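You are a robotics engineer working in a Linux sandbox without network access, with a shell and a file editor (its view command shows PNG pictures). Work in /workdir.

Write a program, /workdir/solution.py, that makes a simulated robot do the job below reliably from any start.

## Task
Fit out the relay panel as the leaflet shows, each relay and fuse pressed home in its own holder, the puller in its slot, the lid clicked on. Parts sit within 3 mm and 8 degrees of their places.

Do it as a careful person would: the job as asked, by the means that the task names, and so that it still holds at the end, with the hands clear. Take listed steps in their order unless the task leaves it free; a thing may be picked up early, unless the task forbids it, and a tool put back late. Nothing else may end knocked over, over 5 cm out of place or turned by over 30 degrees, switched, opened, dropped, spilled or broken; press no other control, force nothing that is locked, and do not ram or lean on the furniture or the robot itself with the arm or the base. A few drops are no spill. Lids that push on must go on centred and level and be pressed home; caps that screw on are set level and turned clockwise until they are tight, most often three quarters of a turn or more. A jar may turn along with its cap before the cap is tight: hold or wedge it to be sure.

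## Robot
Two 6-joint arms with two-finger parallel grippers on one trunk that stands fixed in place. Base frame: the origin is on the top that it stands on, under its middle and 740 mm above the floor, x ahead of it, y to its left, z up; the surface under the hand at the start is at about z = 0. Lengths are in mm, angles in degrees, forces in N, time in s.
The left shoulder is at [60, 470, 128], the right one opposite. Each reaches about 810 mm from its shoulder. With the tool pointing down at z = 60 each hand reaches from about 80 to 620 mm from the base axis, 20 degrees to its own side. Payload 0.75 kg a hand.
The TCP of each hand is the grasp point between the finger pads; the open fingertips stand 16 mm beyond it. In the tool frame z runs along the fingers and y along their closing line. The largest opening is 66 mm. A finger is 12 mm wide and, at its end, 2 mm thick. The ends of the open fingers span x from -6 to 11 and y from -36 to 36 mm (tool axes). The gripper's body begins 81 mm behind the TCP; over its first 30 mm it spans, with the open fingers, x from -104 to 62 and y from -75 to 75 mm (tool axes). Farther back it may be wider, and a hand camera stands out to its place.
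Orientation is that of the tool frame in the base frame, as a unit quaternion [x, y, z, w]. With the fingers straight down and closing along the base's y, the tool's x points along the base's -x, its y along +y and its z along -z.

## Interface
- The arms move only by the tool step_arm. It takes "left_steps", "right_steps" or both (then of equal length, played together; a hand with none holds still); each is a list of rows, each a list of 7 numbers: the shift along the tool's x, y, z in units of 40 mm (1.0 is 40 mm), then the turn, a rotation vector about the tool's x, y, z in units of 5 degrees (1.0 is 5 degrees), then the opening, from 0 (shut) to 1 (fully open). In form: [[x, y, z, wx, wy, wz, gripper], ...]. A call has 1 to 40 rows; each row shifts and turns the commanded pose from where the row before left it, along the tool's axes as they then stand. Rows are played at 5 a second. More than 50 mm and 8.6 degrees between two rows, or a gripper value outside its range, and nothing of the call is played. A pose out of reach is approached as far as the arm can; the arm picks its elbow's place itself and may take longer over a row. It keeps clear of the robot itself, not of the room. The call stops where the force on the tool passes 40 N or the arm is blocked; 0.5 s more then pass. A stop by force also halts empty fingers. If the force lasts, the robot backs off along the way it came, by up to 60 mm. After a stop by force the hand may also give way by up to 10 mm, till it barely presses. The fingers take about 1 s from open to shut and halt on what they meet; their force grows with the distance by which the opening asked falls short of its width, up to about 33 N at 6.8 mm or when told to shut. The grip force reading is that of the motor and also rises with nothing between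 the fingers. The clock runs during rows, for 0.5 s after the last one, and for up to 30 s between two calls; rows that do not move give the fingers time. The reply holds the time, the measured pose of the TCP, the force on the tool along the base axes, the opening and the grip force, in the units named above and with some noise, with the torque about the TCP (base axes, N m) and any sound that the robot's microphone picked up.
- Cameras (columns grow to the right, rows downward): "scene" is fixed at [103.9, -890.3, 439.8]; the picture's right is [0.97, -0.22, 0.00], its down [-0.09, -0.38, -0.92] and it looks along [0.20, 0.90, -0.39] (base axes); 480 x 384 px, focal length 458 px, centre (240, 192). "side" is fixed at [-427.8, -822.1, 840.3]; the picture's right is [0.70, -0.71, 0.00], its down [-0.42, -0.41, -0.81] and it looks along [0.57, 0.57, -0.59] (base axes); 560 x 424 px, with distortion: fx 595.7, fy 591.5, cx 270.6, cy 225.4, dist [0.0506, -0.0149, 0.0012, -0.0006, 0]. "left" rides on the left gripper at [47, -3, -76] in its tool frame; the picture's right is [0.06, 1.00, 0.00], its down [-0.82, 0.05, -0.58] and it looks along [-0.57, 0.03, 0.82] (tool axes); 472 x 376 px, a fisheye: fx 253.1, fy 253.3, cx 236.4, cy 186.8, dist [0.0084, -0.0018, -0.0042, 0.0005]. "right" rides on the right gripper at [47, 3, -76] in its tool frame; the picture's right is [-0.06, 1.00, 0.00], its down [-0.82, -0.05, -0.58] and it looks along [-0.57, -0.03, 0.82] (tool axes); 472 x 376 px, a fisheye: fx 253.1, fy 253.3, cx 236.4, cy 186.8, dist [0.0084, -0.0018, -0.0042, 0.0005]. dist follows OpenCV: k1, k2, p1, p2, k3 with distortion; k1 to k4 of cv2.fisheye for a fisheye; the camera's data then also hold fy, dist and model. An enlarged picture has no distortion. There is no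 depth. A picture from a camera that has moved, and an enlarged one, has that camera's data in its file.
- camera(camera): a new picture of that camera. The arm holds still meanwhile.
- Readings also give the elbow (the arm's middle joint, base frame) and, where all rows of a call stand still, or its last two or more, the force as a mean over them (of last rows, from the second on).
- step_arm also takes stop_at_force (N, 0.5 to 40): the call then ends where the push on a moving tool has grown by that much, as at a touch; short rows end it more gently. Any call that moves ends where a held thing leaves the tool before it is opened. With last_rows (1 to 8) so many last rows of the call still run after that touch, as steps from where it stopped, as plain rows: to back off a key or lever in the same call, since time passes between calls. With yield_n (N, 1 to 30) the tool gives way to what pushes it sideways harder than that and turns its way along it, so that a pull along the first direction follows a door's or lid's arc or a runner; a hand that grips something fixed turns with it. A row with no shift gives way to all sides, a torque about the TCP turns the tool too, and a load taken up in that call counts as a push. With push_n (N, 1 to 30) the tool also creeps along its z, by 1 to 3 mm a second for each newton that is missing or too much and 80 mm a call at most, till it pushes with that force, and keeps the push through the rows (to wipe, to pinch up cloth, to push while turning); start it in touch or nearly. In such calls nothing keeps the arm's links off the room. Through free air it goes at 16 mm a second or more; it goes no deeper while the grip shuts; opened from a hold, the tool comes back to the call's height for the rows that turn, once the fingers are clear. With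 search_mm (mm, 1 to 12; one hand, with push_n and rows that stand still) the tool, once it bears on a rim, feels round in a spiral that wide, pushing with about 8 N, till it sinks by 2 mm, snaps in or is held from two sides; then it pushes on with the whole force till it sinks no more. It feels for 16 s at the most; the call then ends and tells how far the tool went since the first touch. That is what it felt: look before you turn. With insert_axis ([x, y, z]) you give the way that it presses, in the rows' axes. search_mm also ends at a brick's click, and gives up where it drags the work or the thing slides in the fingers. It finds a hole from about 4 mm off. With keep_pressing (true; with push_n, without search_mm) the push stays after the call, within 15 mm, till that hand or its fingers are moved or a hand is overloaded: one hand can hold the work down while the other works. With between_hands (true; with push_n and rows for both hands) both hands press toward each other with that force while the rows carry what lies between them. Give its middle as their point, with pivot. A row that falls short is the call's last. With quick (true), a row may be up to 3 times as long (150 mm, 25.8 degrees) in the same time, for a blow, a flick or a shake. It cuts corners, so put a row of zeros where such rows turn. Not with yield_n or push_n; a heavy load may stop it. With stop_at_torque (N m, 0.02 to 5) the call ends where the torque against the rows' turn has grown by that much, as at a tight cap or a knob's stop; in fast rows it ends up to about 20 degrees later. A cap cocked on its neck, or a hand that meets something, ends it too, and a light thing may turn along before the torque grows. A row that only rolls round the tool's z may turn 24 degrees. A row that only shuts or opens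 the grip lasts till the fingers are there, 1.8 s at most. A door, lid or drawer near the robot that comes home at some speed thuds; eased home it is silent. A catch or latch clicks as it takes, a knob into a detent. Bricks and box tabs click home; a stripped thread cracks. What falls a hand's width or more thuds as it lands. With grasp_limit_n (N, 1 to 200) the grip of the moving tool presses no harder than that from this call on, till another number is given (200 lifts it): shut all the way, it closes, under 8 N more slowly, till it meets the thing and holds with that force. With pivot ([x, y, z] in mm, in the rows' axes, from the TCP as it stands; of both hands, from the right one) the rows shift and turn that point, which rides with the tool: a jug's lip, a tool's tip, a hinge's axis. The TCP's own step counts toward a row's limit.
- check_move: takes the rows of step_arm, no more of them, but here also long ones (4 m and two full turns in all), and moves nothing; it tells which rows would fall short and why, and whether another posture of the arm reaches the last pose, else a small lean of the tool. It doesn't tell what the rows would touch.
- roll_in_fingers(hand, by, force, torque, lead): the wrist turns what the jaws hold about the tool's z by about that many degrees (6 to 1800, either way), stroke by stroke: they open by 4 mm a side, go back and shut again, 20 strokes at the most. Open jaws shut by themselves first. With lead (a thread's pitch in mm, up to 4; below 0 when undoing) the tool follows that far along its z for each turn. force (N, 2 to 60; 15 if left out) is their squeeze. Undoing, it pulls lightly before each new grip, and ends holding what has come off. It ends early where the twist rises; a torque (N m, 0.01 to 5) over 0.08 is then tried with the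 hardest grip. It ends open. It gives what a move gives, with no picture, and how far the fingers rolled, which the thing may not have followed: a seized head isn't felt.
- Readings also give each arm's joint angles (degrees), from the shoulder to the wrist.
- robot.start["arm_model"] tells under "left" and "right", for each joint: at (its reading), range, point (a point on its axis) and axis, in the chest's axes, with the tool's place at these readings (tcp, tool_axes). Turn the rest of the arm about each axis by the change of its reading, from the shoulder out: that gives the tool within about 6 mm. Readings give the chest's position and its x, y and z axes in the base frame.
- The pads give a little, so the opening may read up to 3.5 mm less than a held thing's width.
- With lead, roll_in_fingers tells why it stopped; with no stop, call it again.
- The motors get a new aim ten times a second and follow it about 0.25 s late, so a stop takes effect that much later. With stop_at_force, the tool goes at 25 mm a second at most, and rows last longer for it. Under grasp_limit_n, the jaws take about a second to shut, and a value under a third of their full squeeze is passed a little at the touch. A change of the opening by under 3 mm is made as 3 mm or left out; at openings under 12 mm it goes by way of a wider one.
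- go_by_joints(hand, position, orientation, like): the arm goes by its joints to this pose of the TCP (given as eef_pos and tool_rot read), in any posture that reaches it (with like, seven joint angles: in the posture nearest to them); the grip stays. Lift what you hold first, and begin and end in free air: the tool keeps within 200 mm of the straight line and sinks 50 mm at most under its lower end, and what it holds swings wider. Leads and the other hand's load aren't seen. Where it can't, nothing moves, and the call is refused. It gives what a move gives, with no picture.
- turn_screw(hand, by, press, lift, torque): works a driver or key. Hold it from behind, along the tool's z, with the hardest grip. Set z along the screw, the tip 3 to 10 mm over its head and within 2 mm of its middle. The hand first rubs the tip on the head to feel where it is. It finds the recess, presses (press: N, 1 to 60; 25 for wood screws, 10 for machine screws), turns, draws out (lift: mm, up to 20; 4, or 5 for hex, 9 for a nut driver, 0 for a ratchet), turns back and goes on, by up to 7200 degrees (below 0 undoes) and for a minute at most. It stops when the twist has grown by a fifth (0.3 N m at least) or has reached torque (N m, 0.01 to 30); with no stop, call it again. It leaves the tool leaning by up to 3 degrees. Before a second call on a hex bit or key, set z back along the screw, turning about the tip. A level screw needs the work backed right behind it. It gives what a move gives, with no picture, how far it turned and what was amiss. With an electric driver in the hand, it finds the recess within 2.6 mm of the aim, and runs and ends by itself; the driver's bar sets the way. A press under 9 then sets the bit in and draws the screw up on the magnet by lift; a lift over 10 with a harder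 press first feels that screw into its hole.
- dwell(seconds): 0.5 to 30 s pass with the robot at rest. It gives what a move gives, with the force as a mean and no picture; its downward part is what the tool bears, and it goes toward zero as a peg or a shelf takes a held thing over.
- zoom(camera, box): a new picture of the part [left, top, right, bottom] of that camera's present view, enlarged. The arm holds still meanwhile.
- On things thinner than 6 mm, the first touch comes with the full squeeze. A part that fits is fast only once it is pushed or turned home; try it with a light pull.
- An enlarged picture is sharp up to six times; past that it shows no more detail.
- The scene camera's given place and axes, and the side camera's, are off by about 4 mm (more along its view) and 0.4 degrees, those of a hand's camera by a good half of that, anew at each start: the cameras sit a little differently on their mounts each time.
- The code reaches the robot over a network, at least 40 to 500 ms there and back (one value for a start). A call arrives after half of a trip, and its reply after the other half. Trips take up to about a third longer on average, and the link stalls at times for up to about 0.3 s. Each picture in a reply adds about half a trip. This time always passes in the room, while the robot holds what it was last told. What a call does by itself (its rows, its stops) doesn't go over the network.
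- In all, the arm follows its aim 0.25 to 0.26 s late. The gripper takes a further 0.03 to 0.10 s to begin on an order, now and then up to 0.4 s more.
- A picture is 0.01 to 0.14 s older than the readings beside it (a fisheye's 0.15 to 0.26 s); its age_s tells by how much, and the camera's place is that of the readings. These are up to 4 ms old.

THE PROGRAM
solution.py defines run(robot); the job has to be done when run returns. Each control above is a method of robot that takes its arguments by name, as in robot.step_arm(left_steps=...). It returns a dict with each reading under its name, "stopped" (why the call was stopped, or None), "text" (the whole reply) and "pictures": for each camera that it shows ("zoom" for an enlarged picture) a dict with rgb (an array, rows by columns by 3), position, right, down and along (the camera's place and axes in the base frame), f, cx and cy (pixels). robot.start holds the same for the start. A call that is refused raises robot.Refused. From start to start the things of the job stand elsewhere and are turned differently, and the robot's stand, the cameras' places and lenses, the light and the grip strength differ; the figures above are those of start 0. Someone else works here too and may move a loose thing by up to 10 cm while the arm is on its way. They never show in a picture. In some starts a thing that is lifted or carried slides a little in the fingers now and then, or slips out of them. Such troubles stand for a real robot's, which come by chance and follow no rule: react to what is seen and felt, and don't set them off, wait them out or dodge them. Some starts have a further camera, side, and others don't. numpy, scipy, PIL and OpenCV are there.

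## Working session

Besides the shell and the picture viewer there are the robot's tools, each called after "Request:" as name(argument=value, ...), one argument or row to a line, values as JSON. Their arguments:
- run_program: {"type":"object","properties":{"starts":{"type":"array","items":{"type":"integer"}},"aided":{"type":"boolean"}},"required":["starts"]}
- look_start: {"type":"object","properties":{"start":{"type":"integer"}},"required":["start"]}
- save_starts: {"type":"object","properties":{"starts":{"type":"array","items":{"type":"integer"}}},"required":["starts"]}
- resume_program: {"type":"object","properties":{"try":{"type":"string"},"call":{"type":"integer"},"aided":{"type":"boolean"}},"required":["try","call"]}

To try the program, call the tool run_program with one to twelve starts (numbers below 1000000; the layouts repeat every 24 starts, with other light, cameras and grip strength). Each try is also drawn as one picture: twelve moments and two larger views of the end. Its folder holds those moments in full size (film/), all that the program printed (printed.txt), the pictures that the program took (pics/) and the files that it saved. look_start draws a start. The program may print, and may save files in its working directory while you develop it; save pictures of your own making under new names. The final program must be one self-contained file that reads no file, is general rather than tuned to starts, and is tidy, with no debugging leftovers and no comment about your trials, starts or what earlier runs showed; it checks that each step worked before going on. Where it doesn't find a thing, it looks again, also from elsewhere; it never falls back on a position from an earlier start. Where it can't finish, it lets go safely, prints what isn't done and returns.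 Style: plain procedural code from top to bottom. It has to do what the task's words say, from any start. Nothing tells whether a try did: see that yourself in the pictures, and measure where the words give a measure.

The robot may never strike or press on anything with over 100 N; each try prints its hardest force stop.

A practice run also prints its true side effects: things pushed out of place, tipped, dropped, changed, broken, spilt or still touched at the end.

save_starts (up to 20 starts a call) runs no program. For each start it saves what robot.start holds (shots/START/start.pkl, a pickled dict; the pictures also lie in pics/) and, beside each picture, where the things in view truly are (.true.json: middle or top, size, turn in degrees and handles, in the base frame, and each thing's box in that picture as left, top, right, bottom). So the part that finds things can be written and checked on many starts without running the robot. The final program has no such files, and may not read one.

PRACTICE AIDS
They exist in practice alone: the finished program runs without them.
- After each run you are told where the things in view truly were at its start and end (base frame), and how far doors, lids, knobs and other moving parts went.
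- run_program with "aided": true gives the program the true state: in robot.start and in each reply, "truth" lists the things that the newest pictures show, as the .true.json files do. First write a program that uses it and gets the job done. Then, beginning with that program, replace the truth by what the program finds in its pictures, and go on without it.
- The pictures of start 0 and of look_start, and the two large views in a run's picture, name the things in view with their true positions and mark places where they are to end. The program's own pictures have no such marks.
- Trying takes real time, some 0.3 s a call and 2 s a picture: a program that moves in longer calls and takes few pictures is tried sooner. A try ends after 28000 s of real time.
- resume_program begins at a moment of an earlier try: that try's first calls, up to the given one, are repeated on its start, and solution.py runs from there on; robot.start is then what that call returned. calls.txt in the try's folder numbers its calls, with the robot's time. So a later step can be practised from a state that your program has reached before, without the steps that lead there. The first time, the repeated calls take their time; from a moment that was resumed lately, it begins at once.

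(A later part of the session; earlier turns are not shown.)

```bash
cd /workdir/dev; cat src/50_survey.py src/60_look.py
```

```text
# ---------------------------------------------------------------- the map of the table
# Every wide picture is laid on the table's plane in units of the table's own colour. Their median
# shows each thing's footprint, free of glare, shadows and what stands in the way.

MAP_LOW, MAP_SHAPE, CELL = np.array([-60.0, -600.0]), (400, 600), 2.0
GRID = lattice(*[MAP_LOW[k] + CELL * np.arange(MAP_SHAPE[k]) for k in (0, 1)], [0]).reshape(*MAP_SHAPE, 3)
MAP = {}


def under(boxes, points=GRID, grow=0.0):
    """The height of the boxes over points of the table; zero where there is none."""
    height = np.zeros(np.shape(points)[:-1])
    for frame, half in boxes:
        covered = np.all(np.abs(apply(inv(frame), points))[..., :2] < half[:2] + grow, -1)
        height = np.maximum(height, covered * (frame[2, 3] + half[2]))
    return height


def floor_at(points):
    return under(ROOM["plate"] + ROOM["panel"] + ROOM["racks"], points)


def finger_mask(picture, opening, grow=3):
    """The pixels that the hand's own fingers cover."""
    to_camera = inv(camera_of(picture)) @ tool_at(picture["hand"], picture["q"])
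    mask = np.zeros(picture["rgb"].shape[:2], np.uint8)
    levels = np.unique(FINGER[:, 2])
    for side in (1, -1):
        for low, high in zip(levels, levels[1:]):
            slab = FINGER[(FINGER[:, 2] >= low) & (FINGER[:, 2] <= high)]
            seen = apply(to_camera, (slab + [0, opening / 2, 0]) * [1, side, 1])
            if picture.get("model") == "fisheye" or seen[:, 2].min() > 5:
                cv2.fillConvexPoly(mask, cv2.convexHull(project(picture, seen).astype(np.int32)), 1)
    return cv2.dilate(mask, np.ones((2 * grow + 1, 2 * grow + 1), np.uint8)) > 0


def table_tint(pictures):
    """The colour cast of the bare table in a camera's pictures."""
    colours = np.concatenate([p["rgb"][::6, ::6].reshape(-1, 3) for p in pictures]).astype(np.float32)
    light = colours.mean(1)
    pale = (light > 0.7 * np.percentile(light, 80)) & (colours.max(1) < 245) & (np.ptp(colours, axis=1) < 0.45 * light)
    return np.median(colours[pale] / light[pale, None], 0)


def table_shade(image, usable, size, tint):
    """The bare table's colour at each pixel of an image, shadows included."""
    light = image.mean(2)
    level = np.percentile(light[usable], 80)
    bare = usable & (np.ptp(image / tint, axis=2) < 0.16 * light) & (light > 0.4 * level)
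    weight = cv2.GaussianBlur(np.float32(bare), (0, 0), size) + 1e-3
    filled = np.where(bare, light, (cv2.GaussianBlur(np.float32(light * bare), (0, 0), size) + 1e-3 * level) / weight)
    return cv2.medianBlur(np.uint8(filled), 4 * int(size / 1.5) + 1)[..., None] * tint + 1.0


def lay_out(picture, ground):
    """A wide picture on the map: its colours against the table's, and how much each cell counts."""
    C = camera_of(picture)
    seen = apply(inv(C), ground)
    pixels = project(picture, seen)
    hidden = sample(np.uint8(finger_mask(picture, picture["opening"], 6)), pixels) > 0
    distance = np.linalg.norm(seen, axis=2)
    steep = (C[2, 3] - ground[..., 2]) / distance
    usable = inside(picture, pixels, 3) & ~hidden & (seen[..., 2] > 0.45 * distance) & (steep > 0.5)
    for hand in HANDS:
        usable &= np.hypot(*(ground - shoulder(hand)).transpose(2, 0, 1)[:2]) > 70
    image = sample(picture["rgb"], pixels).astype(np.float32)
    if usable.sum() < 500:
        return np.zeros((*MAP_SHAPE, 4), np.float32), np.zeros(MAP_SHAPE, np.float32)
    colours = np.float32(image / table_shade(image, usable, 14, ARM[picture["hand"]]["tint"]))
    edges = np.abs(ndimage.gaussian_laplace(np.log(image.mean(2) + 10), 1.0))
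    edges = cv2.GaussianBlur(np.minimum(edges / 0.03, 1), (0, 0), 2)
    return np.dstack([colours, edges]), np.float32(usable * steep ** 4 * (300 / distance))


def draw_map(pictures):
    ground = GRID + (floor_at(GRID)[..., None] + 4) * UP
    colours, weights = map(np.array, zip(*[lay_out(picture, ground) for picture in pictures]))
    total = weights.sum(0)
    result = np.ones((*MAP_SHAPE, 4), np.float32)
    for k in range(4):
        order = np.argsort(colours[..., k], 0)
        middle = (np.cumsum(np.take_along_axis(weights, order, 0), 0) >= total / 2).argmax(0)
        result[..., k] = np.take_along_axis(colours[..., k], np.take_along_axis(order, middle[None], 0), 0)[0]
    result[total == 0] = (1, 1, 1, 0)
    MAP.update(colours=result[..., :3], edges=result[..., 3], wrong=[])


def match_rectangle(scores, size, turns, allowed, filled):
    """The score and the frame of the best place for a rectangle, be it filled or a mere outline."""
    reach = int(np.hypot(*size) / 2 / CELL) + 5
    points = lattice(*[CELL * np.arange(-reach, reach + 1)] * 2, [0]).reshape(2 * reach + 1, -1, 3)
    best = (-np.inf, None)
    for turn in np.radians(turns):
        out = (np.abs(points @ rz(turn))[..., :2] - np.array(size) / 2).max(-1)
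        kernel = np.exp(-(out / 2.5) ** 2) if not filled else -out * np.exp(-(out / 5) ** 2)
        found = cv2.filter2D(np.float32(scores), -1, np.float32(kernel / kernel[kernel > 0].sum()), borderType=cv2.BORDER_CONSTANT)
        _, score, _, (j, i) = cv2.minMaxLoc(found, np.uint8(allowed))
        if score > best[0]:
            best = (score, pose(rz(turn), GRID[i, j]))
    return best


def dark_lines():
    light = MAP["colours"].mean(2)
    return np.clip(cv2.morphologyEx(light, cv2.MORPH_BLACKHAT, np.ones((7, 7), np.uint8)), 0, 0.2) * (light > 0.4) / 0.2


def find_furniture():
    """Puts the leaflet and the two racks into the room; tells whether they showed."""
    ahead, aside = apply(inv(PANEL["pose"]), GRID).transpose(2, 0, 1)[:2]
    foot, frame = match_rectangle(dark_lines(), (0, 416), np.arange(-16, 16.1, 0.5), (ahead > 120) & (ahead < 300), False)
    MAP["leaflet"] = frame
    ROOM["leaflet"] = [box(frame @ pose(ry(np.radians(22)), 0), (-4, -216, -70), (170, 216, 320))]
    wood, scores, ROOM["racks"] = likeness(MAP["colours"], "wood"), [], []
    for side, size in ((-1, (92, 227)), (1, (84, 201))):
        score, frame = match_rectangle(wood, size, np.arange(-20, 20.1, 0.5), side * aside > 200, True)
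        ROOM["racks"].append(box(frame, (-size[0] / 2, -size[1] / 2, 0), (size[0] / 2, size[1] / 2, 17)))
        scores.append(score)
    return foot > 0.25 and min(scores) > 0.25


def spot_lid(lid):
    """Gives the lid the pose in which its outline shows on the map."""
    taken = under([box(MAP["leaflet"], (-5, -215, 0), (400, 215, 1))] + ROOM["racks"] + ROOM["plate"], grow=3) > 0
    room = cv2.distanceTransform(np.uint8(~taken), cv2.DIST_L2, 3) * CELL
    allowed = (room > 55) & (GRID[..., 0] > 100) & (np.abs(GRID[..., 1]) < 540)
    score, frame = match_rectangle(dark_lines() * ~taken, (230, 134), np.arange(0, 180, 1.5), allowed, False)
    if score > 0.25:
        set_pose(lid, shifted(frame, UP * blade_block("lid")[2]))


def spot_puller(puller):
    """Expects the puller upright in the near inner corner of the left rack."""
    frame = ROOM["racks"][1][0]
    set_pose(puller, pose(frame[:3, :3] @ rz(np.pi / 2), apply(frame, [-22, -76, 0]) * [1, 1, 0] + 4 * UP))


def set_pose(part, T):
    part.update(pose=T, place=None if T is None else middle_of(part["kind"], T))


def open_ground():
    """Where loose parts can show on the map."""
    x, y, _ = GRID.transpose(2, 0, 1)
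    lid = [b for part in PARTS if part["kind"] == "lid" and part["pose"] is not None for b in part_boxes(part)]
    behind, aside, _ = apply(inv(MAP["leaflet"]), GRID).transpose(2, 0, 1)
    free = (under(ROOM["glands"], grow=1) + under(ROOM["seated"], grow=5) + under(lid, grow=12) == 0)
    free &= (behind < -5) | (np.abs(aside) > 220 + 0.3 * behind)
    free &= (np.abs(y) < 560) & (x > -35) & (x < 690) & (np.hypot(np.maximum(x, 0), y) > 58)
    return free & (np.minimum(*[from_foot(hand, GRID) for hand in HANDS]) > 2) & ((x > 60) | (np.abs(y) < 358))


def map_likeness(colour):
    """How much each cell of the map looks like a part of that colour, and not like what it lies on.
    Since glare can wash a colour out, any thing on the bare table looks a little like every part."""
    colours = MAP["colours"]
    on_panel, on_plate, on_rack = [under(ROOM[name], grow=by) > 0 for name, by in (("panel", 7), ("plate", 3), ("racks", 3))]
    (hue, saturation), light = hue_of(colours), colours.max(-1)
    if colour in HUES:
        alike = likeness(colours, colour) * ~(on_rack & (np.abs(hue - 26) < 12))
        alike *= {"brown": ramp(light, 1.0, 0.8), "orange": ramp(light, 0.6, 0.85)}.get(colour, 1)
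    else:
        alike = {"black": ramp(light, 0.7, 0.35) * ~on_panel,
                 "white": (0.4 * ramp(light, 0.75, 0.9) + 0.6 * ramp(light, 0.95, 1.1)) * (under(ROOM["bolts"], grow=2) == 0),
                 "grey": ramp(light - 0.2 * on_plate, 0.2, 0.4) * (0.4 + 0.6 * ramp(light, 1.0, 0.9))}[colour]
        alike = alike * np.maximum(ramp(saturation, 0.6, 0.4), ramp(light, 0.25, 0.17))
    if colour == "blue":
        excess = colours[..., 2] - colours[..., 0]
        alike *= np.where(on_plate, ramp(excess / np.percentile(excess[on_plate & ~on_panel], 70), 1.3, 1.9), 1)
    solid = ramp(cv2.morphologyEx(MAP["edges"], cv2.MORPH_CLOSE, np.ones((9, 9), np.uint8)), 0.25, 0.55)
    bare = under(ROOM["plate"] + ROOM["racks"] + ROOM["glands"], grow=9) == 0
    return np.where(on_plate | on_rack, alike * np.where(on_panel, 0.35, 0.7), solid * np.maximum(alike, 0.28 * bare))


def spot_parts():
    """Gives each part that has no place yet the spot of the map that looks most like it, the clear cases first."""
    free, r, likenesses = open_ground(), np.hypot(*np.mgrid[-16:17, -16:17]) * CELL, {}
    for least in (np.inf, 0.4, 0.12):
        for part in sorted(PARTS, key=lambda p: (p["colour"] not in HUES, -KINDS[p["kind"]]["blob"])):
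            radius, colour = KINDS[part["kind"]]["blob"], part["colour"]
            if part["place"] is None and part["kind"] != "lid" and least < np.inf:
                if colour not in likenesses:
                    likenesses[colour] = map_likeness(colour)
                disc, ring = r <= radius, np.abs(r - 1.5 * radius - 10) < 3
                scores = cv2.filter2D(np.float32(likenesses[colour] * free), -1, np.float32(disc / disc.sum() - ring / ring.sum()))
                for place in [place for name, place in MAP["wrong"] if name == part["name"]]:
                    scores[np.linalg.norm((GRID - place)[..., :2], axis=2) < 20] = -1
                i, j = np.unravel_index(cv2.GaussianBlur(scores, (0, 0), 1.5).argmax(), MAP_SHAPE)
                if scores[i, j] > least:
                    part["place"] = GRID[i, j] + UP * (floor_at(GRID[i, j]) + KINDS[part["kind"]]["body"][1] / 2)
                    part["score"] = scores[i, j]  # dev
            if part["place"] is not None and part["kind"] != "lid":
                free &= np.linalg.norm((GRID - part["place"])[..., :2], axis=2) > radius + 12


def wipe(part):
    """Takes a part that has been picked up off the map."""
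    gone = np.linalg.norm((GRID - part["place"])[..., :2], axis=2) < KINDS[part["kind"]]["blob"] + 14
    MAP["colours"][gone], MAP["edges"][gone] = 1.0, 0.0



# ---------------------------------------------------------------- looking

# yaw, tilt, distance and sideways aim of the views from which an arm learns its errors
PANEL_VIEWS = ((90, 20, 260, 30), (90, 50, 260, 30), (90, 35, 180, -30), (135, 30, 210, 30), (180, 10, 200, 40),
               (20, 35, 190, 50), (-10, 10, 230, 50), (-90, -15, 230, 50), (-110, -30, 280, 30))
TABLE_VIEWS = ((120, 110), (130, 300), (300, 480), (330, 270), (470, 130), (540, 380))


def view_table(hand, spots):
    pictures = []
    for x, y in spots:
        if go_to_view(hand, np.array([x, y * SIDE[hand], 0.0]), 320) is not None:
            pictures.append(photo(hand))
    return pictures


def get_bearings():
    """Finds the panel, learns each arm's errors from it and maps the table; tells whether all that worked."""
    PANEL["pose"] = pose(np.eye(3), [295, 0, PANEL_HEIGHT])
    furnish()
    ROOM.update(racks=[], seated=[], unseen=[box(np.eye(4), (-100, -700, 0), (800, 700, 62))],
                leaflet=[box(pose(ry(np.radians(20)), [450, 0, 0]), (0, -430, -50), (250, 190, 310))])
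    pictures = []
    for hand in HANDS:
        own, side = [], SIDE[hand]
        for yaw, tilt, distance, aside in PANEL_VIEWS:
            T = viewing(apply(PANEL["pose"], [0, aside * side, 0]), tool_turn(side * yaw, tilt), distance, (-0.57, 0, 0.82))
            if not travel(hand, T, rest=2, margin=15):
                continue
            own.append(photo(hand))
            first = not PANEL["sights"]
            seen = sight_panel(own[-1], 150, range(-18, 19, 3)) if first else sight_panel(own[-1], 40)
            if seen is not None:
                if first:
                    x, y, _, _, _, turn = twist_of(camera_of(own[-1]) @ inv(seen))
                    PANEL["pose"] = twist([x, y, PANEL_HEIGHT, 0, 0, turn])
                calibrate()
        if sum(sight["hand"] == hand for sight in PANEL["sights"]) < 3:
            return False
        wide = view_table(hand, TABLE_VIEWS)
        for picture in wide:
            sight_panel(picture, 20, least=15)
        calibrate()
        ARM[hand]["tint"] = table_tint(own + wide)
        pictures += own + wide
    say("sights", len(PANEL["sights"]), calibrate().std(), PANEL["pose"][:3, 3])  # dev
    furnish()
    draw_map(pictures)
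    if not find_furniture():
        return False
    del ROOM["unseen"]
    spot_all()
    return True


def spot_all():
    for part in PARTS:
        set_pose(part, part["pose"])
        if part["kind"] == "lid":
            spot_lid(part)
        elif part["kind"] == "puller" and part["pose"] is None and not part.get("disturbed"):
            spot_puller(part)
    spot_parts()
    keep("map", map=np.uint8(np.clip(MAP["colours"] * 190, 0, 255)), st=state())  # dev


def survey():
    """Maps the table anew."""
    say("SURVEY")  # dev
    pictures = [picture for hand in HANDS for picture in view_table(hand, ((300, 40), (190, 20)) + TABLE_VIEWS)]
    if pictures:
        draw_map(pictures)
        spot_all()


def colour_seen(views, kind, T):
    """Of the colours that such parts have, the one that this part shows."""
    colour = body_colour(views, kind, T)
    hue, saturation = hue_of(colour)
    names = sorted({colour_of(name) for name, its_kind, *_ in HOLDERS if its_kind == kind})
    if kind == "cube" and (saturation < 0.4 or colour.max() < 0.3):
        return "black" if colour.max() < 0.38 else "grey"
    if kind == "puller" or (kind == "mini" and saturation < 0.22):
        return "white"
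    telling = {"red": -4, "orange": 12}
    return min((name for name in names if name in HUES), key=lambda name: abs((hue - telling.get(name, HUES[name][0]) + 180) % 360 - 180))


def is_level(T):
    return np.abs(T[2, :3]).max() > 0.9998


def levelled(views, part, T):
    """The pose made level, unless the part leans on something."""
    kind, middle = part["kind"], middle_of(part["kind"], T)
    if abs(T[2, 2]) > 0.8:
        return T
    on_edge = abs(T[2, 0]) > 0.7
    level = lying(kind, *middle[:2], floor_at(middle), np.degrees(np.arctan2(T[1, 2], T[0, 2])), on_edge)
    level = fit_part(views, kind, level, (2, 1.5, 1), (level, [0.3, 3, 3, 5, 0.1, 0.1] if on_edge else [3, 0.3, 3, 0.1, 5, 0.1]))
    propped = distances(apply(level, part_points(kind)), obstacles(part)).min() < 3
    return T if propped and (judge(views, kind, T) - judge(views, kind, level)) @ MERIT > 0.06 else level


def refit_upright(pictures, part):
    """The pose of the lid or the puller where it is thought to stand; None if it doesn't."""
    kind, views = part["kind"], [prepared(picture, part["colour"]) for picture in pictures]
    poses = []
    for shift in lattice([-5, 0, 5], [-5, 0, 5], [0]):
        start = shifted(part["pose"], shift)
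        poses.append(fit_part(views, kind, start, (5, 4, 3, 2, 1.5, 1, 0.7), (start, [8, 8, 0.5, 0.1, 0.1, 5])))
    merits = [judge(views, kind, T) @ MERIT for T in poses]
    say("upright", kind, max(merits), twist_of(inv(part["pose"]) @ poses[int(np.argmax(merits))]))  # dev
    return poses[int(np.argmax(merits))] if max(merits) > (0.5 if kind == "lid" else 0.36) else None


def recognise(pictures, part, thorough):
    """The kind, colour and pose of what lies at a part's place; None if nothing fits."""
    if part["kind"] in ("lid", "puller") and part["pose"] is not None and part["pose"][2, 2] > 0.9:
        T = refit_upright(pictures, part)
        return None if T is None else (part["kind"], part["colour"], T)
    colour, floor = part["colour"], float(floor_at(part["place"]))
    for _ in range(2):
        views, fits = [prepared(picture, colour) for picture in pictures], []
        for kind in sorted({part["kind"], "cube", "micro", "maxi", "mini"}, key=lambda k: (k != part["kind"], k)):
            place = recentred(views, kind, np.r_[part["place"][:2], floor + KINDS[kind]["body"][1] / 2])
            fits.append((*locate(views, kind, place, floor, thorough and kind == part["kind"]), kind))
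            if fits[0][1] > 1.0:
                break
        T, merit, lead, kind = max(fits, key=lambda fit: fit[1] + 0.25 * (fit[3] == "puller"))
        supposed, colour = colour, colour_seen(views, kind, T)
        if colour == supposed:
            break
    say("see", kind, colour, merit, lead, middle_of(kind, T))  # dev
    if merit + 0.25 * (kind == "puller") < (0.85 if thorough else 0.98) or lead < (0.02 if thorough else 0.07):
        return None
    return kind, colour, levelled(views, dict(part, kind=kind) if kind != part["kind"] else part, T)


def look_at(part):
    """Looks closely at a part's place and notes what lies there; tells whether it is that part."""
    place, pictures, rays, found = part["place"], [], [], None
    for count in range(3):
        slant = 35 if part["kind"] in ("lid", "puller") else 25 * min(count, 1)
        for hand in sorted(HANDS, key=lambda h: -SIDE[h] * place[1]):
            ray = go_to_view(hand, place, 205, rays, slant)
            if ray is not None:
                rays.append(ray)
                pictures.append(photo(hand, place, 110 if part["kind"] == "lid" else 90))
                break
        if count and pictures:
            found = recognise(pictures, part, count == 2)
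            if found:
                break
    keep("look", pics=pictures, found=found, part=dict(part))  # dev
    if found and any(box_distance(apply(inv(frame), middle_of(found[0], found[2])), half) < 3.5 for frame, half in ROOM["seated"]):
        found = None
    twins = [other for other in PARTS if found and (other["kind"], other["colour"]) == found[:2]]
    set_pose(part, None)
    if twins:
        middle = middle_of(found[0], found[2])
        for other in PARTS:
            if other["place"] is not None and np.linalg.norm((other["place"] - middle)[:2]) < 12:
                set_pose(other, None)
        set_pose(min(twins, key=lambda other: (other is not part, other["pose"] is not None)), found[2])
    if part["pose"] is None:
        MAP["wrong"].append((part["name"], place))
        part["disturbed"] = True
    spot_parts()
    return part["pose"] is not None


def find(name):
    """A loose part of that name with its pose freshly measured; None if there is none to be seen."""
    for turn in range(3):
        if turn:
            survey()
        for _ in range(3):
            spotted = [part for part in PARTS if part["name"] == name and part["place"] is not None]
            if not spotted:
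                break
            part = min(spotted, key=lambda p: (p.get("failures", 0), p["pose"] is None))
            was_seen = part["pose"] is not None
            if look_at(part):
                return part
            if was_seen:
                break
    return None
```

```bash
cd /workdir/dev; cat src/65_plan.py; cat src/55_fit.py
```

```text
# ---------------------------------------------------------------- choosing grips and places
# A part lies on its side, so it is taken with the tool leaning far over its head. Then it hangs
# blades down from a tool that leans the other way. If it doesn't lie right for that, it is moved first.

FINGERTIP = lattice([-1.8, 8.2], [0], [16])
CHANCE = np.random.default_rng(0)


def joint_cost(hand, T, rise):
    """Little if the joints are far from their ends at a pose and above it; infinite if they can't get there."""
    q = joints_for(hand, T)
    if not within_limits(q):
        return np.inf
    q = np.array([q, joints_for(hand, shifted(T, UP * rise))])
    spare = np.degrees(np.minimum(q - JOINT_LOW, JOINT_HIGH - q)).min(0)
    return float(np.exp((JOINT_RESERVE - spare) / 7).sum()) if np.all(spare > 0.6) else np.inf


def room_cost(hand, T, opening, boxes):
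    """Little if the hand has room at a pose, where its tips may touch what lies under them; infinite if not."""
    points, raised = hand_points(opening), shifted(T, 2 * UP)
    margins, q = 0.06 * (16 - points[:, 2]), joints_for(hand, raised)
    if not within_limits(q) or clearance(hand, q, boxes, points, margins) < 1.2:
        return np.inf
    return 1.5 * np.exp(-(distances(apply(raised, points), boxes) - margins).min() / 5) + 3 * np.exp(-foot_room(hand, q, points) / 5)


def allowed(hand, T, opening):
    """Whether the robot lets the hand come so near its own foot. It judges by the fingers as they stand."""
    if foot_room(hand, joints_for(hand, T), hand_points(opening)) > 16:
        return True
    if abs(ARM[hand]["width"] - opening) > 2:
        set_grip(hand, opening)
    start, above = ARM[hand]["q"], joints_for(hand, shifted(T, 110 * UP))
    poses = [ARM[hand]["command"]] + [forward(hand, start + (above - start) * share) for share in np.linspace(0.2, 1, 5)]
    poses.append(forward(hand, joints_for(hand, T)))
    rows = [row_between(A, B, ARM[hand]["grip"]) for A, B in zip(poses, poses[1:])]
    return "robot's body" not in LINK["robot"].check_move(**{hand + "_steps": rows})["text"]


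def grip_pose(kind, P, R, point):
    """The tool pose whose pads hold a point of a part, raised if the fingertips would be lower than the part."""
    T = pose(R, apply(P, point) - R @ PAD)
    lowest = apply(P, part_points(kind))[:, 2].min()
    return shifted(T, UP * max(0, lowest - 0.3 - apply(T, FINGERTIP)[:, 2].min()))


def grip_width(kind, in_hand):
    w, t, body = KINDS[kind]["body"]
    return (w, t, body + blade_block(kind)[2])[int(np.abs(in_hand[1, :3]).argmax())]


def best_opening(hand, T, width, boxes):
    """The cost of taking or leaving a part at a pose, and how far to open for it."""
    if distances(apply(shifted(T, 2 * UP), hand_points(width - 3)[:2 * len(FINGER)]), boxes).min() < 1:
        return np.inf, width
    roomy = room_cost(hand, T, width + 10, boxes)
    return (roomy, width + 10) if roomy < np.inf else (room_cost(hand, T, width + 5.5, boxes) + 1, width + 5.5)


def setting_cost(hand, kind, goal, in_hand, boxes):
    """The cost of setting a part home with a grip; more if the arm could not make up for a little slip."""
    T = shifted(goal, UP * max(KINDS[kind]["short"], 0)) @ inv(in_hand)
    cost = joint_cost(hand, T, 40)
    if cost < np.inf:
        cost += room_cost(hand, T, grip_width(kind, in_hand) + 6, boxes)
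    for pitch in (-6, -3, 3, 6) if cost < np.inf else ():
        cost += 0.8 * (not within_limits(joints_for(hand, shifted(T, 30 * UP) @ twist_about(PAD, [0, 0, 0, 0, pitch, 0]))))
    return cost


def direct_plans(kind, P, index, boxes):
    """The ways to take a part and set it home in one go, cheapest first: cost, hand, tool pose, opening, goal."""
    plans, upright = [], P[2, 2] > 0.9
    tilts = {0: 0, 15: 0.1, -15: 0.2, 27: 0.3, -27: 0.5, 38: 0.5, -38: 0.8} if upright else {38: 0, 44: 0.3, 33: 0.7, -48: 2, 27: 0.2, 25: 0.3, 23.5: 0.4}
    for axis in KINDS[kind]["axes"]:
        for yaw in ((90, 270), (0, 180))[axis]:
            for tilt, dislike in tilts.items():
                R = P[:3, :3] @ tool_turn(yaw, tilt)
                if R[2, 2] > (-0.35 if P[2, 3] > 19 else -0.5) or abs(R[2, 1]) > 0.1:
                    continue
                T = grip_pose(kind, P, R, UP * KINDS[kind]["hold"])
                for hand in HANDS:
                    reach = joint_cost(hand, T, 45)
                    for goal in [holder_pose(index, k) for k in (0, 1)] if reach < np.inf else []:
                        setting = setting_cost(hand, kind, goal, inv(T) @ P, boxes)
                        if setting < np.inf:
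                            taking, opening = best_opening(hand, T, KINDS[kind]["body"][axis], boxes)
                            plans.append((dislike + reach + setting + taking, hand, T, opening, goal))
    return sorted((plan for plan in plans if plan[0] < np.inf), key=lambda plan: plan[0])


def moving_grips(kind, P, boxes):
    """The ways to take a part just to move it, cheapest first: cost, hand, tool pose, opening."""
    size, grips = KINDS[kind]["body"], []
    top = apply(P, part_points(kind))[:, 2].max()
    for axis, sign in [(axis, sign) for axis in range(3) for sign in (1, -1) if abs(P[2, axis]) < 0.62]:
        y = sign * P[:3, axis]
        z = (y[2] * y - UP) / np.sqrt(1 - y[2] ** 2)
        middle = UP * (size[2] - blade_block(kind)[2] * (axis == 2)) / 2
        along = np.cross(y, z) @ P[:3, :3]
        for tilt in (0, 15, -15, 30, -30, 42, -42, -50, -56):
            R = np.stack([np.cross(y, z), y, z], 1) @ ry(np.radians(tilt))
            for hand in HANDS:
                for slide, lift in ((0, 0), (0, 2), (0.2, 0), (-0.2, 0), (0, 5), (0.2, 3), (-0.2, 3), (0, 9)):
                    T = shifted(grip_pose(kind, P, R, middle + slide * along * size), lift * UP)
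                    reach = joint_cost(hand, T, 30)
                    if reach == np.inf:
                        break
                    taking, opening = best_opening(hand, T, grip_width(kind, inv(T) @ P), boxes)
                    if taking < np.inf and apply(T, FINGERTIP)[:, 2].min() < top - 3:
                        grips.append((reach + taking + abs(tilt) / 50 + 3 * (axis == 2) + 3 * abs(slide) + lift / 5, hand, T, opening))
                        break
    return sorted(grips, key=lambda grip: grip[0])


def put_pose(kind, S, in_hand):
    """The tool pose that lays a part down, or lets it fall a very little; None if the fingers are in the way."""
    T = S @ inv(in_hand)
    sunk = max(0, floor_at(middle_of(kind, S)) - 0.3 - apply(T, FINGERTIP)[:, 2].min())
    return shifted(T, UP * sunk) if sunk < 3.5 and T[2, 2] < -0.5 else None


def resting_spots(part, boxes):
    """Free places on the table. A large fuse may also lie on a rack, where the tool can lean farther over it."""
    spots = lattice(np.arange(90, 480, 12), np.arange(-480, 481, 12), [0])
    spots = spots[distances(spots + 8 * UP, boxes) > KINDS[part["kind"]]["blob"] + 25]
    taken = [other["place"] for other in PARTS if other is not part and other["place"] is not None]
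    for frame, half in ROOM["racks"] if part["kind"] == "maxi" else []:
        tops = apply(frame, lattice(np.arange(-18, -3, 2), np.linspace(-1, 1, 40) * (half[1] - 28), half[2:]))
        spots = np.concatenate([spots, tops[np.linalg.norm(tops[:, None] - taken, axis=2).min(1) > 60]])
    return spots


def resting_plan(part, index, grips, boxes):
    """The best of the grips (cost, hand, pose in the hand, ...) and a free place from which the part can go home."""
    kind, here, spots = part["kind"], part["place"], resting_spots(part, boxes)
    plans, makeshifts = [], []
    for x, y, floor in spots[CHANCE.integers(len(spots), size=4000)]:
        S = lying(kind, x, y, floor, CHANCE.uniform(0, 360), kind in ("cube", "micro", "puller") and CHANCE.random() < 0.5)
        if kind == "puller" and CHANCE.random() < 0.5:
            S = pose(rz(CHANCE.uniform(0, 2 * np.pi)), [x, y, 0])
        puts = []
        for grip in grips:
            for side in (S, S @ pose(rz(np.pi), 0)):
                T = put_pose(kind, side, grip[2])
                if T is not None and np.linalg.norm(T[:2, 3] - shoulder(grip[1])[:2]) > 220:
                    turned = np.degrees(np.arccos(np.clip(side[2, :3] @ part["pose"][2, :3], -1, 1)))
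                    puts.append((grip[0] + joint_cost(grip[1], T, 30) + turned / 60 + np.hypot(x - here[0], y - here[1]) / 400, grip, T, side))
        for cost, grip, T, side in sorted(puts, key=lambda put: put[0])[:2]:
            cost += room_cost(grip[1], T, grip_width(kind, grip[2]) + 10, boxes) if cost < np.inf else 0
            if cost < np.inf:
                onward = direct_plans(kind, side, index, boxes)
                if onward:
                    plans.append((cost + 2 * onward[0][0] + floor / 17, grip, T, side))
                makeshifts.append((cost + min(joint_cost(other_than(grip[1]), T, 30), 3) + abs(y) / 40, grip, T, side))
                break
        if len(plans) >= 30:
            break
    return min(plans or makeshifts, key=lambda plan: plan[0], default=None)


def fingertip_poses(spot, hands, boxes, onward=0.0):
    """The poses that put shut fingertips on a spot and let them go on by a shift, best first: hand, pose, point of touch."""
    corners, choices = lattice([-1.8, 8.2], [-2, 2], [16]), []
    for hand in hands:
        for yaw, tilt, lean in lattice(range(0, 360, 45), [0, 10, -10, 20, -20, 30, -30, 40], [0, 15, -15]):
            R = PANEL["pose"][:3, :3] @ tool_turn(yaw, tilt, lean)
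            point = corners[corners @ R[2] < (corners @ R[2]).min() + 0.1].mean(0)
            T = pose(R, spot - R @ point)
            cost = joint_cost(hand, T, 35) + abs(tilt) / 30 + abs(lean) / 12 + yaw % 90 / 60 + 0.5 * hands.index(hand)
            if cost < np.inf:
                choices.append((cost + np.abs(joints_for(hand, T) - ARM[hand]["q"]).max() / 4, hand, T, point))
    for _, hand, T, point in sorted(choices, key=lambda choice: choice[0]):
        if all(room_cost(hand, shifted(T, onward * share), 0, boxes) < np.inf for share in (0, 0.5, 1)) and allowed(hand, T, 0):
            yield hand, T, point

# ---------------------------------------------------------------- fitting a part's edges to pictures

OUTLINES = {}
PULLER_BLOCKS = [((0, 0, 10), (12, 8, 20)), ((4.7, 0, 28), (2.6, 8, 16)), ((-4.7, 0, 28), (2.6, 8, 16))]
MERIT = np.array([1, 0.25, 0.5, 0.25])


def outline(kind):
    """The part's edges in short pieces: middle, direction, length, the two faces that meet there."""
    if kind not in OUTLINES:
        size = KINDS[kind]
        axes, pieces = np.eye(3), []
        for middle, extent in PULLER_BLOCKS if kind == "puller" else [(UP * size["body"][2] / 2, size["body"])]:
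            half = np.array(extent) / 2 - size["round"]
            for k in range(3):
                count = int(np.clip(half[k] / 3, 1, 4))
                length = max(2 * half[k] - 1, 1.2) / count
                for a, b in ((1, 1), (1, -1), (-1, 1), (-1, -1)):
                    first, second = a * axes[k - 1], b * axes[k - 2]
                    for along in (np.arange(count) - (count - 1) / 2) * length:
                        place = middle + (first + second) * half + along * axes[k]
                        if kind != "puller" or not (abs(place[2] - 20) < 1 and abs(place[0]) > 3):
                            pieces.append((place, axes[k], length, first, second, False))
        width, x, y, length = size["blades"]
        for root in np.unique(lattice([-x, x], [-y, y], [0]), axis=0) if width else []:
            pieces.append((root - length * UP, axes[0], width - 2.5, -UP, -UP, True))
            for side in (axes[0], -axes[0]):
                for depth in (0.27, 0.65):
                    pieces.append((root + side * width / 2 - depth * length * UP, UP, 0.38 * length, side, side, True))
        OUTLINES[kind] = [np.array(column) for column in zip(*pieces)]
    return OUTLINES[kind]


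def hue_of(colours):
    """Hue (degrees) and saturation in linear light, where glare and shade leave the hue alone."""
    light = np.maximum(colours, 1e-3) ** 2.2
    a, b = light[..., 0] - (light[..., 1] + light[..., 2]) / 2, (light[..., 1] - light[..., 2]) * 0.866
    return np.degrees(np.arctan2(b, a)), np.hypot(a, b) / light.max(-1)


def ramp(values, zero, one):
    return np.clip((values - zero) / (one - zero), 0, 1)


def likeness(colours, colour):
    """How much colours, given against the table's, look like the named one."""
    hue, saturation = hue_of(colours)
    light = colours.max(-1)
    if colour == "black":
        return ramp(light, 0.6, 0.35) * np.maximum(ramp(saturation, 0.6, 0.4), ramp(light, 0.2, 0.12))
    if colour == "grey":
        return ramp(light, 0.97, 0.85) * ramp(light, 0.2, 0.3) * ramp(saturation, 0.4, 0.25)
    if colour == "white":
        return ramp(colours.min(-1), 1.0, 1.08) * ramp(saturation, 0.4, 0.25)
    middle, spread = HUES[colour]
    return ramp(np.abs((hue - middle + 180) % 360 - 180), 1.3 * spread, 0.8 * spread) * ramp(saturation, 0.15, 0.4)


def prepared(picture, colour, on_table=True):
    """A picture made ready for edge fitting: log colours, likeness to the part's colour, and where it is free."""
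    rgb = picture["rgb"].astype(np.float32)
    free = ~finger_mask(picture, picture["opening"], 4)
    tint = ARM[picture["hand"]]["tint"]
    if on_table:
        small = cv2.resize(rgb, None, fx=0.25, fy=0.25, interpolation=cv2.INTER_AREA)
        usable = cv2.resize(np.uint8(free), small.shape[1::-1], interpolation=cv2.INTER_NEAREST) > 0
        shade = cv2.resize(np.float32(table_shade(small, usable, 24, tint)), rgb.shape[1::-1])
    else:
        shade = 150 * tint
    colours = np.float32(cv2.GaussianBlur(rgb, (0, 0), 1.5) / shade)
    alike = likeness(colours, colour) * (on_table or colour in HUES)
    return dict(picture=picture, camera=camera_of(picture), free=np.float32(free), colours=colours,
                image=np.float32(np.dstack([np.log(cv2.GaussianBlur(rgb, (0, 0), 0.7) + 20), alike])))


def seen_edges(kind, eye):
    """The pieces of edge that show from a point in the part's frame, with their outward direction."""
    middle, along, length, first, second, blade = outline(kind)
    ray = eye - middle
    ray /= np.linalg.norm(ray, axis=1)[:, None]
    out = np.cross(along, ray)
    across = np.linalg.norm(out, axis=1)
    out *= (np.sign(np.sum(out * (first + second), 1) + 1e-9) / (across + 1e-9))[:, None]
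    facing = np.stack([np.sum(first * ray, 1), np.sum(second * ray, 1)])
    rim = (facing.max(0) > 0) & (facing.min(0) <= 0) & ~blade
    crease = (facing.min(0) > 0.12) & ~blade
    radius = KINDS[kind]["round"]
    middle = middle + radius * (rim[:, None] * out + crease[:, None] * (first + second) * 0.707)
    half = np.array(KINDS[kind]["body"]) / 2 + 0.3
    enter = (np.array([-half, half])[:, None] + UP * (half[2] - 0.3) - middle) / (ray + 1e-9)
    covered = (enter.min(0).max(1) < enter.max(0).min(1)) & (enter.max(0).min(1) > 0)
    shown = (rim | crease | (blade & ~covered)) & (across > 0.3)
    return middle[shown], along[shown], length[shown] * across[shown], out[shown], rim[shown], blade[shown]


def behind_fingers(points, eye, opening):
    """Which points, given in a tool's frame, that tool's fingers hide from the eye."""
    lengths = np.linalg.norm(eye - points, axis=1, keepdims=True)
    rays = (eye - points) / lengths
    steps = np.clip(np.sum((-20 * UP - points) * rays, 1, keepdims=True) + np.arange(-60, 60, 1.5), 0, lengths - 15)
    x, y, z = (points[:, None] + rays[:, None] * steps[..., None]).transpose(2, 0, 1)
    back, out = 16 - z, np.abs(y) - opening / 2
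    return ((back > -1) & (x > -2.8 - 0.38 * back) & (x < 9.2 + 0.21 * back)
            & (out > 0.05 * back - 0.2) & (out < 3 + 0.35 * back)).any(1)


def search_edges(view, kind, T, reach):
    """Looks across each piece of edge for the step in the picture; gives how far off it is and how clear."""
    to_camera = inv(view["camera"]) @ T
    middle, along, length, out, rim, blade = seen_edges(kind, inv(to_camera)[:3, 3])
    centre, beside, onward = project(view["picture"], apply(to_camera, [middle, middle + 0.5 * out, middle + 0.5 * along]))
    step = max(reach / 10, 0.1)
    offsets = np.arange(-14, 15) * step
    spots = centre[:, None] + 2 * (onward - centre)[:, None] * (length[:, None] * np.linspace(-0.4, 0.4, 6))[..., None]
    pixels = spots[:, :, None] + 2 * (beside - centre)[:, None, None] * offsets[:, None]
    profile = sample(view["image"], pixels.reshape(-1, 29, 2)).reshape(-1, 6, 29, 4).mean(1)
    free = (sample(view["free"], spots) * inside(view["picture"], spots, 3)).min(1) > 0.5
    if "holder" in view:
        to_tool = inv(view["holder"])
        free &= ~behind_fingers(apply(to_tool @ T, middle), apply(to_tool, view["camera"][:3, 3]), view["opening"])
    change = (profile[:, 5:26] + profile[:, 6:27] - profile[:, 3:24] - profile[:, 2:23])[..., :3] / 2
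    strength = np.linalg.norm(change, axis=2)
    strength = np.maximum(strength - np.median(strength, axis=1, keepdims=True), 0)
    clear = strength / (strength + 0.12)
    summed = np.cumsum(np.pad(profile[..., 3], ((0, 0), (1, 0))), 1)
    falls = (summed[:, 4:25] - summed[:, :21] - summed[:, 9:30] + summed[:, 5:26]) / 4
    merit = (clear * (1 + np.where(rim[:, None], 1.0, 0.0) * falls) + 0.05 * strength) * (1 - 0.4 * np.linspace(-1, 1, 21) ** 2)
    best = np.clip(merit.argmax(1), 1, 19)
    low, top, high = np.take_along_axis(strength, best[:, None] + [-1, 0, 1], 1).T
    offset = (best - 10 + np.clip(0.5 * (high - low) / np.maximum(2 * top - low - high, 1e-6), -0.5, 0.5)) * step
    pick = np.arange(len(best)), best
    return dict(middle=middle, out=out, offset=offset, length=length * free, clear=clear[pick], falls=falls[pick],
                rim=rim, blade=blade, alike=profile[:, :6, 3].mean(1))


def fit_part(views, kind, T, reaches, prior=None, blades=True):
    """Moves the part's pose onto the edges. prior: a pose, and its spread in the part's axes (mm, degrees)."""
    centre = shifted(np.eye(4), UP * KINDS[kind]["body"][2] / 2)
    anchor, spread = prior or (T, [8, 8, 8, 15, 15, 15])
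    for reach in reaches:
        found = [search_edges(view, kind, T, reach) for view in views]
        e = {key: np.concatenate([f[key] for f in found]) for key in found[0]}
        rows = np.c_[e["out"], np.radians(np.cross(e["middle"] - centre[:3, 3], e["out"]))]
        trust = np.where(e["rim"], 1.0, np.where(e["blade"], 0.5 * blades, 0.25)) * e["clear"] ** 2 * e["length"] / 6
        strayed = inv(anchor @ centre) @ T @ centre
        strayed, stiff = np.r_[strayed[:3, 3], turn_of(strayed)], 1 / np.array(spread, float) ** 2
        scale, move = 0.1 + 0.2 * reach, np.zeros(6)
        for _ in range(4):
            weight = trust / (scale ** 2 + (rows @ move - e["offset"]) ** 2)
            move = np.linalg.solve(rows.T * weight @ rows + np.diag(stiff), rows.T @ (weight * e["offset"]) - stiff * strayed)
        T = T @ centre @ twist(move) @ inv(centre)
    return T


def judge(views, kind, T):
    """Shares of the outline, the inner edges and the blades that lie on steps, and of the body that has its colour."""
    found = [search_edges(view, kind, T, 1.2) for view in views]
    e = {key: np.concatenate([f[key] for f in found]) for key in found[0]}
    hit = e["clear"] * np.exp(-(e["offset"] / 0.6) ** 2)

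    def share(values, which):
        return float(np.sum((values * e["length"])[which]) / (np.sum(e["length"][which]) + 5))

    return np.array([share(hit, e["rim"]), share(hit, ~e["rim"] & ~e["blade"]), share(hit, e["blade"]), share(e["alike"], e["rim"])])


def lying(kind, x, y, floor, heading, on_edge=False):
    """The pose of a part on its side: x, y of the body's middle, heading from the blades to the head."""
    w, t, body = KINDS[kind]["body"]
    R = rz(np.radians(heading)) @ np.array([[0, 0, 1], [1, 0, 0], [0, 1, 0.0]]) @ rz(np.pi / 2 * on_edge)
    return pose(R, np.array([x, y, floor + (w if on_edge else t) / 2]) - R[:, 2] * body / 2)


def same_box(kind, T):
    """All the poses that put a body of about this shape in the same place."""
    size, centre = np.array(KINDS[kind]["body"]), shifted(np.eye(4), UP * KINDS[kind]["body"][2] / 2)
    poses = []
    for R in Rotation.create_group("O").as_matrix().round():
        if np.abs(np.abs(R) @ size - size).max() < 3.5 and R[:, 0].sum() > 0:
            poses.append(T @ centre @ pose(R, 0) @ inv(centre))
    return poses


def locate(views, kind, place, floor=0.0, thorough=False):
    """The pose of a part near a place, and how well it agrees with the pictures."""
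    def merit(T):
        return judge(views, kind, T) @ MERIT

    flat = [8, 8, 8, 4, 15, 4] if len(views) > 1 else [8, 1, 8, 1, 15, 1]
    starts = [(lying(kind, *place[:2], floor, heading), flat) for heading in range(0, 90 if kind == "cube" else 180, 22)]
    if thorough:
        chance = np.random.default_rng(0)
        centre = shifted(np.eye(4), UP * KINDS[kind]["body"][2] / 2)
        for count in range(60):
            T = lying(kind, *place[:2], floor + 3, chance.uniform(0, 360), kind != "cube" and count % 6 == 0)
            if count % 6 == 1:
                T = pose(rz(chance.uniform(0, np.pi)), [*place[:2], floor])
            tilt = 25 if kind == "cube" else 14
            starts.append((T @ centre @ twist(chance.normal(0, [5, 2, 5, tilt, 0, tilt])) @ inv(centre), [8, 8, 8, 15, 15, 15]))
    bodies = []
    for T, spread in starts:
        for reach in (8, 6, 4, 3, 2):
            T = fit_part(views, kind, T, [reach], (T, spread), blades=False)
        bodies.append((judge(views, kind, T) @ [1, 0.25, 0, 0.25], len(bodies), T))
    poses, tried = [], []
    for _, _, T in sorted(bodies, reverse=True)[:5]:
        corners = apply(T, lattice(*[[-s / 2, s / 2] for s in KINDS[kind]["body"]]) + UP * KINDS[kind]["body"][2] / 2)
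        if all(np.linalg.norm(corners[:, None] - other, axis=2).min(1).max() > 3 for other in tried):
            tried.append(corners)
            poses += [fit_part(views, kind, turned, (2.5, 1.5, 1, 1)) for turned in same_box(kind, T)]
    merits = [merit(T) for T in poses]
    best = int(np.argmax(merits))
    rivals = [m for m, T in zip(merits, poses) if np.abs(T[:3, 0] @ poses[best][:3, 0]) < 0.8 or T[:3, 2] @ poses[best][:3, 2] < 0.8]
    return poses[best], merits[best], merits[best] - max(rivals)


def recentred(views, kind, place):
    """The middle of the patch of the part's colour that lies nearest to a place."""
    patch = lattice(*[np.arange(-30, 31.0)] * 2, [0]).reshape(61, 61, 3) + place
    alike = np.prod([sample(v["image"][..., 3], project(v["picture"], apply(inv(v["camera"]), patch))) + 0.05 for v in views], 0)
    alike = np.maximum(alike ** (1 / len(views)) - 0.2, 0)
    for _ in range(6):
        weight = alike * (np.linalg.norm(patch - place, axis=2) < KINDS[kind]["blob"] + 7)
        place = (np.tensordot(weight, patch, 2) + 20 * place) / (weight.sum() + 20)
    return place


def body_colour(views, kind, T):
    """The colour of the part's best lit face, against the table's, in the view with the least glare."""
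    size, colours = np.array(KINDS[kind]["body"]), []
    axis = int(np.abs(T[2, :3]).argmax())
    face = lattice(*[[np.sign(T[2, k]) * 0.5] if k == axis else np.linspace(-0.35, 0.35, 7) for k in range(3)])
    for view in views:
        pixels = project(view["picture"], apply(inv(view["camera"]) @ T, (face + UP / 2) * size))
        colours.append(np.median(sample(view["colours"], pixels[None])[0], 0))
    return min(colours, key=np.min)
```

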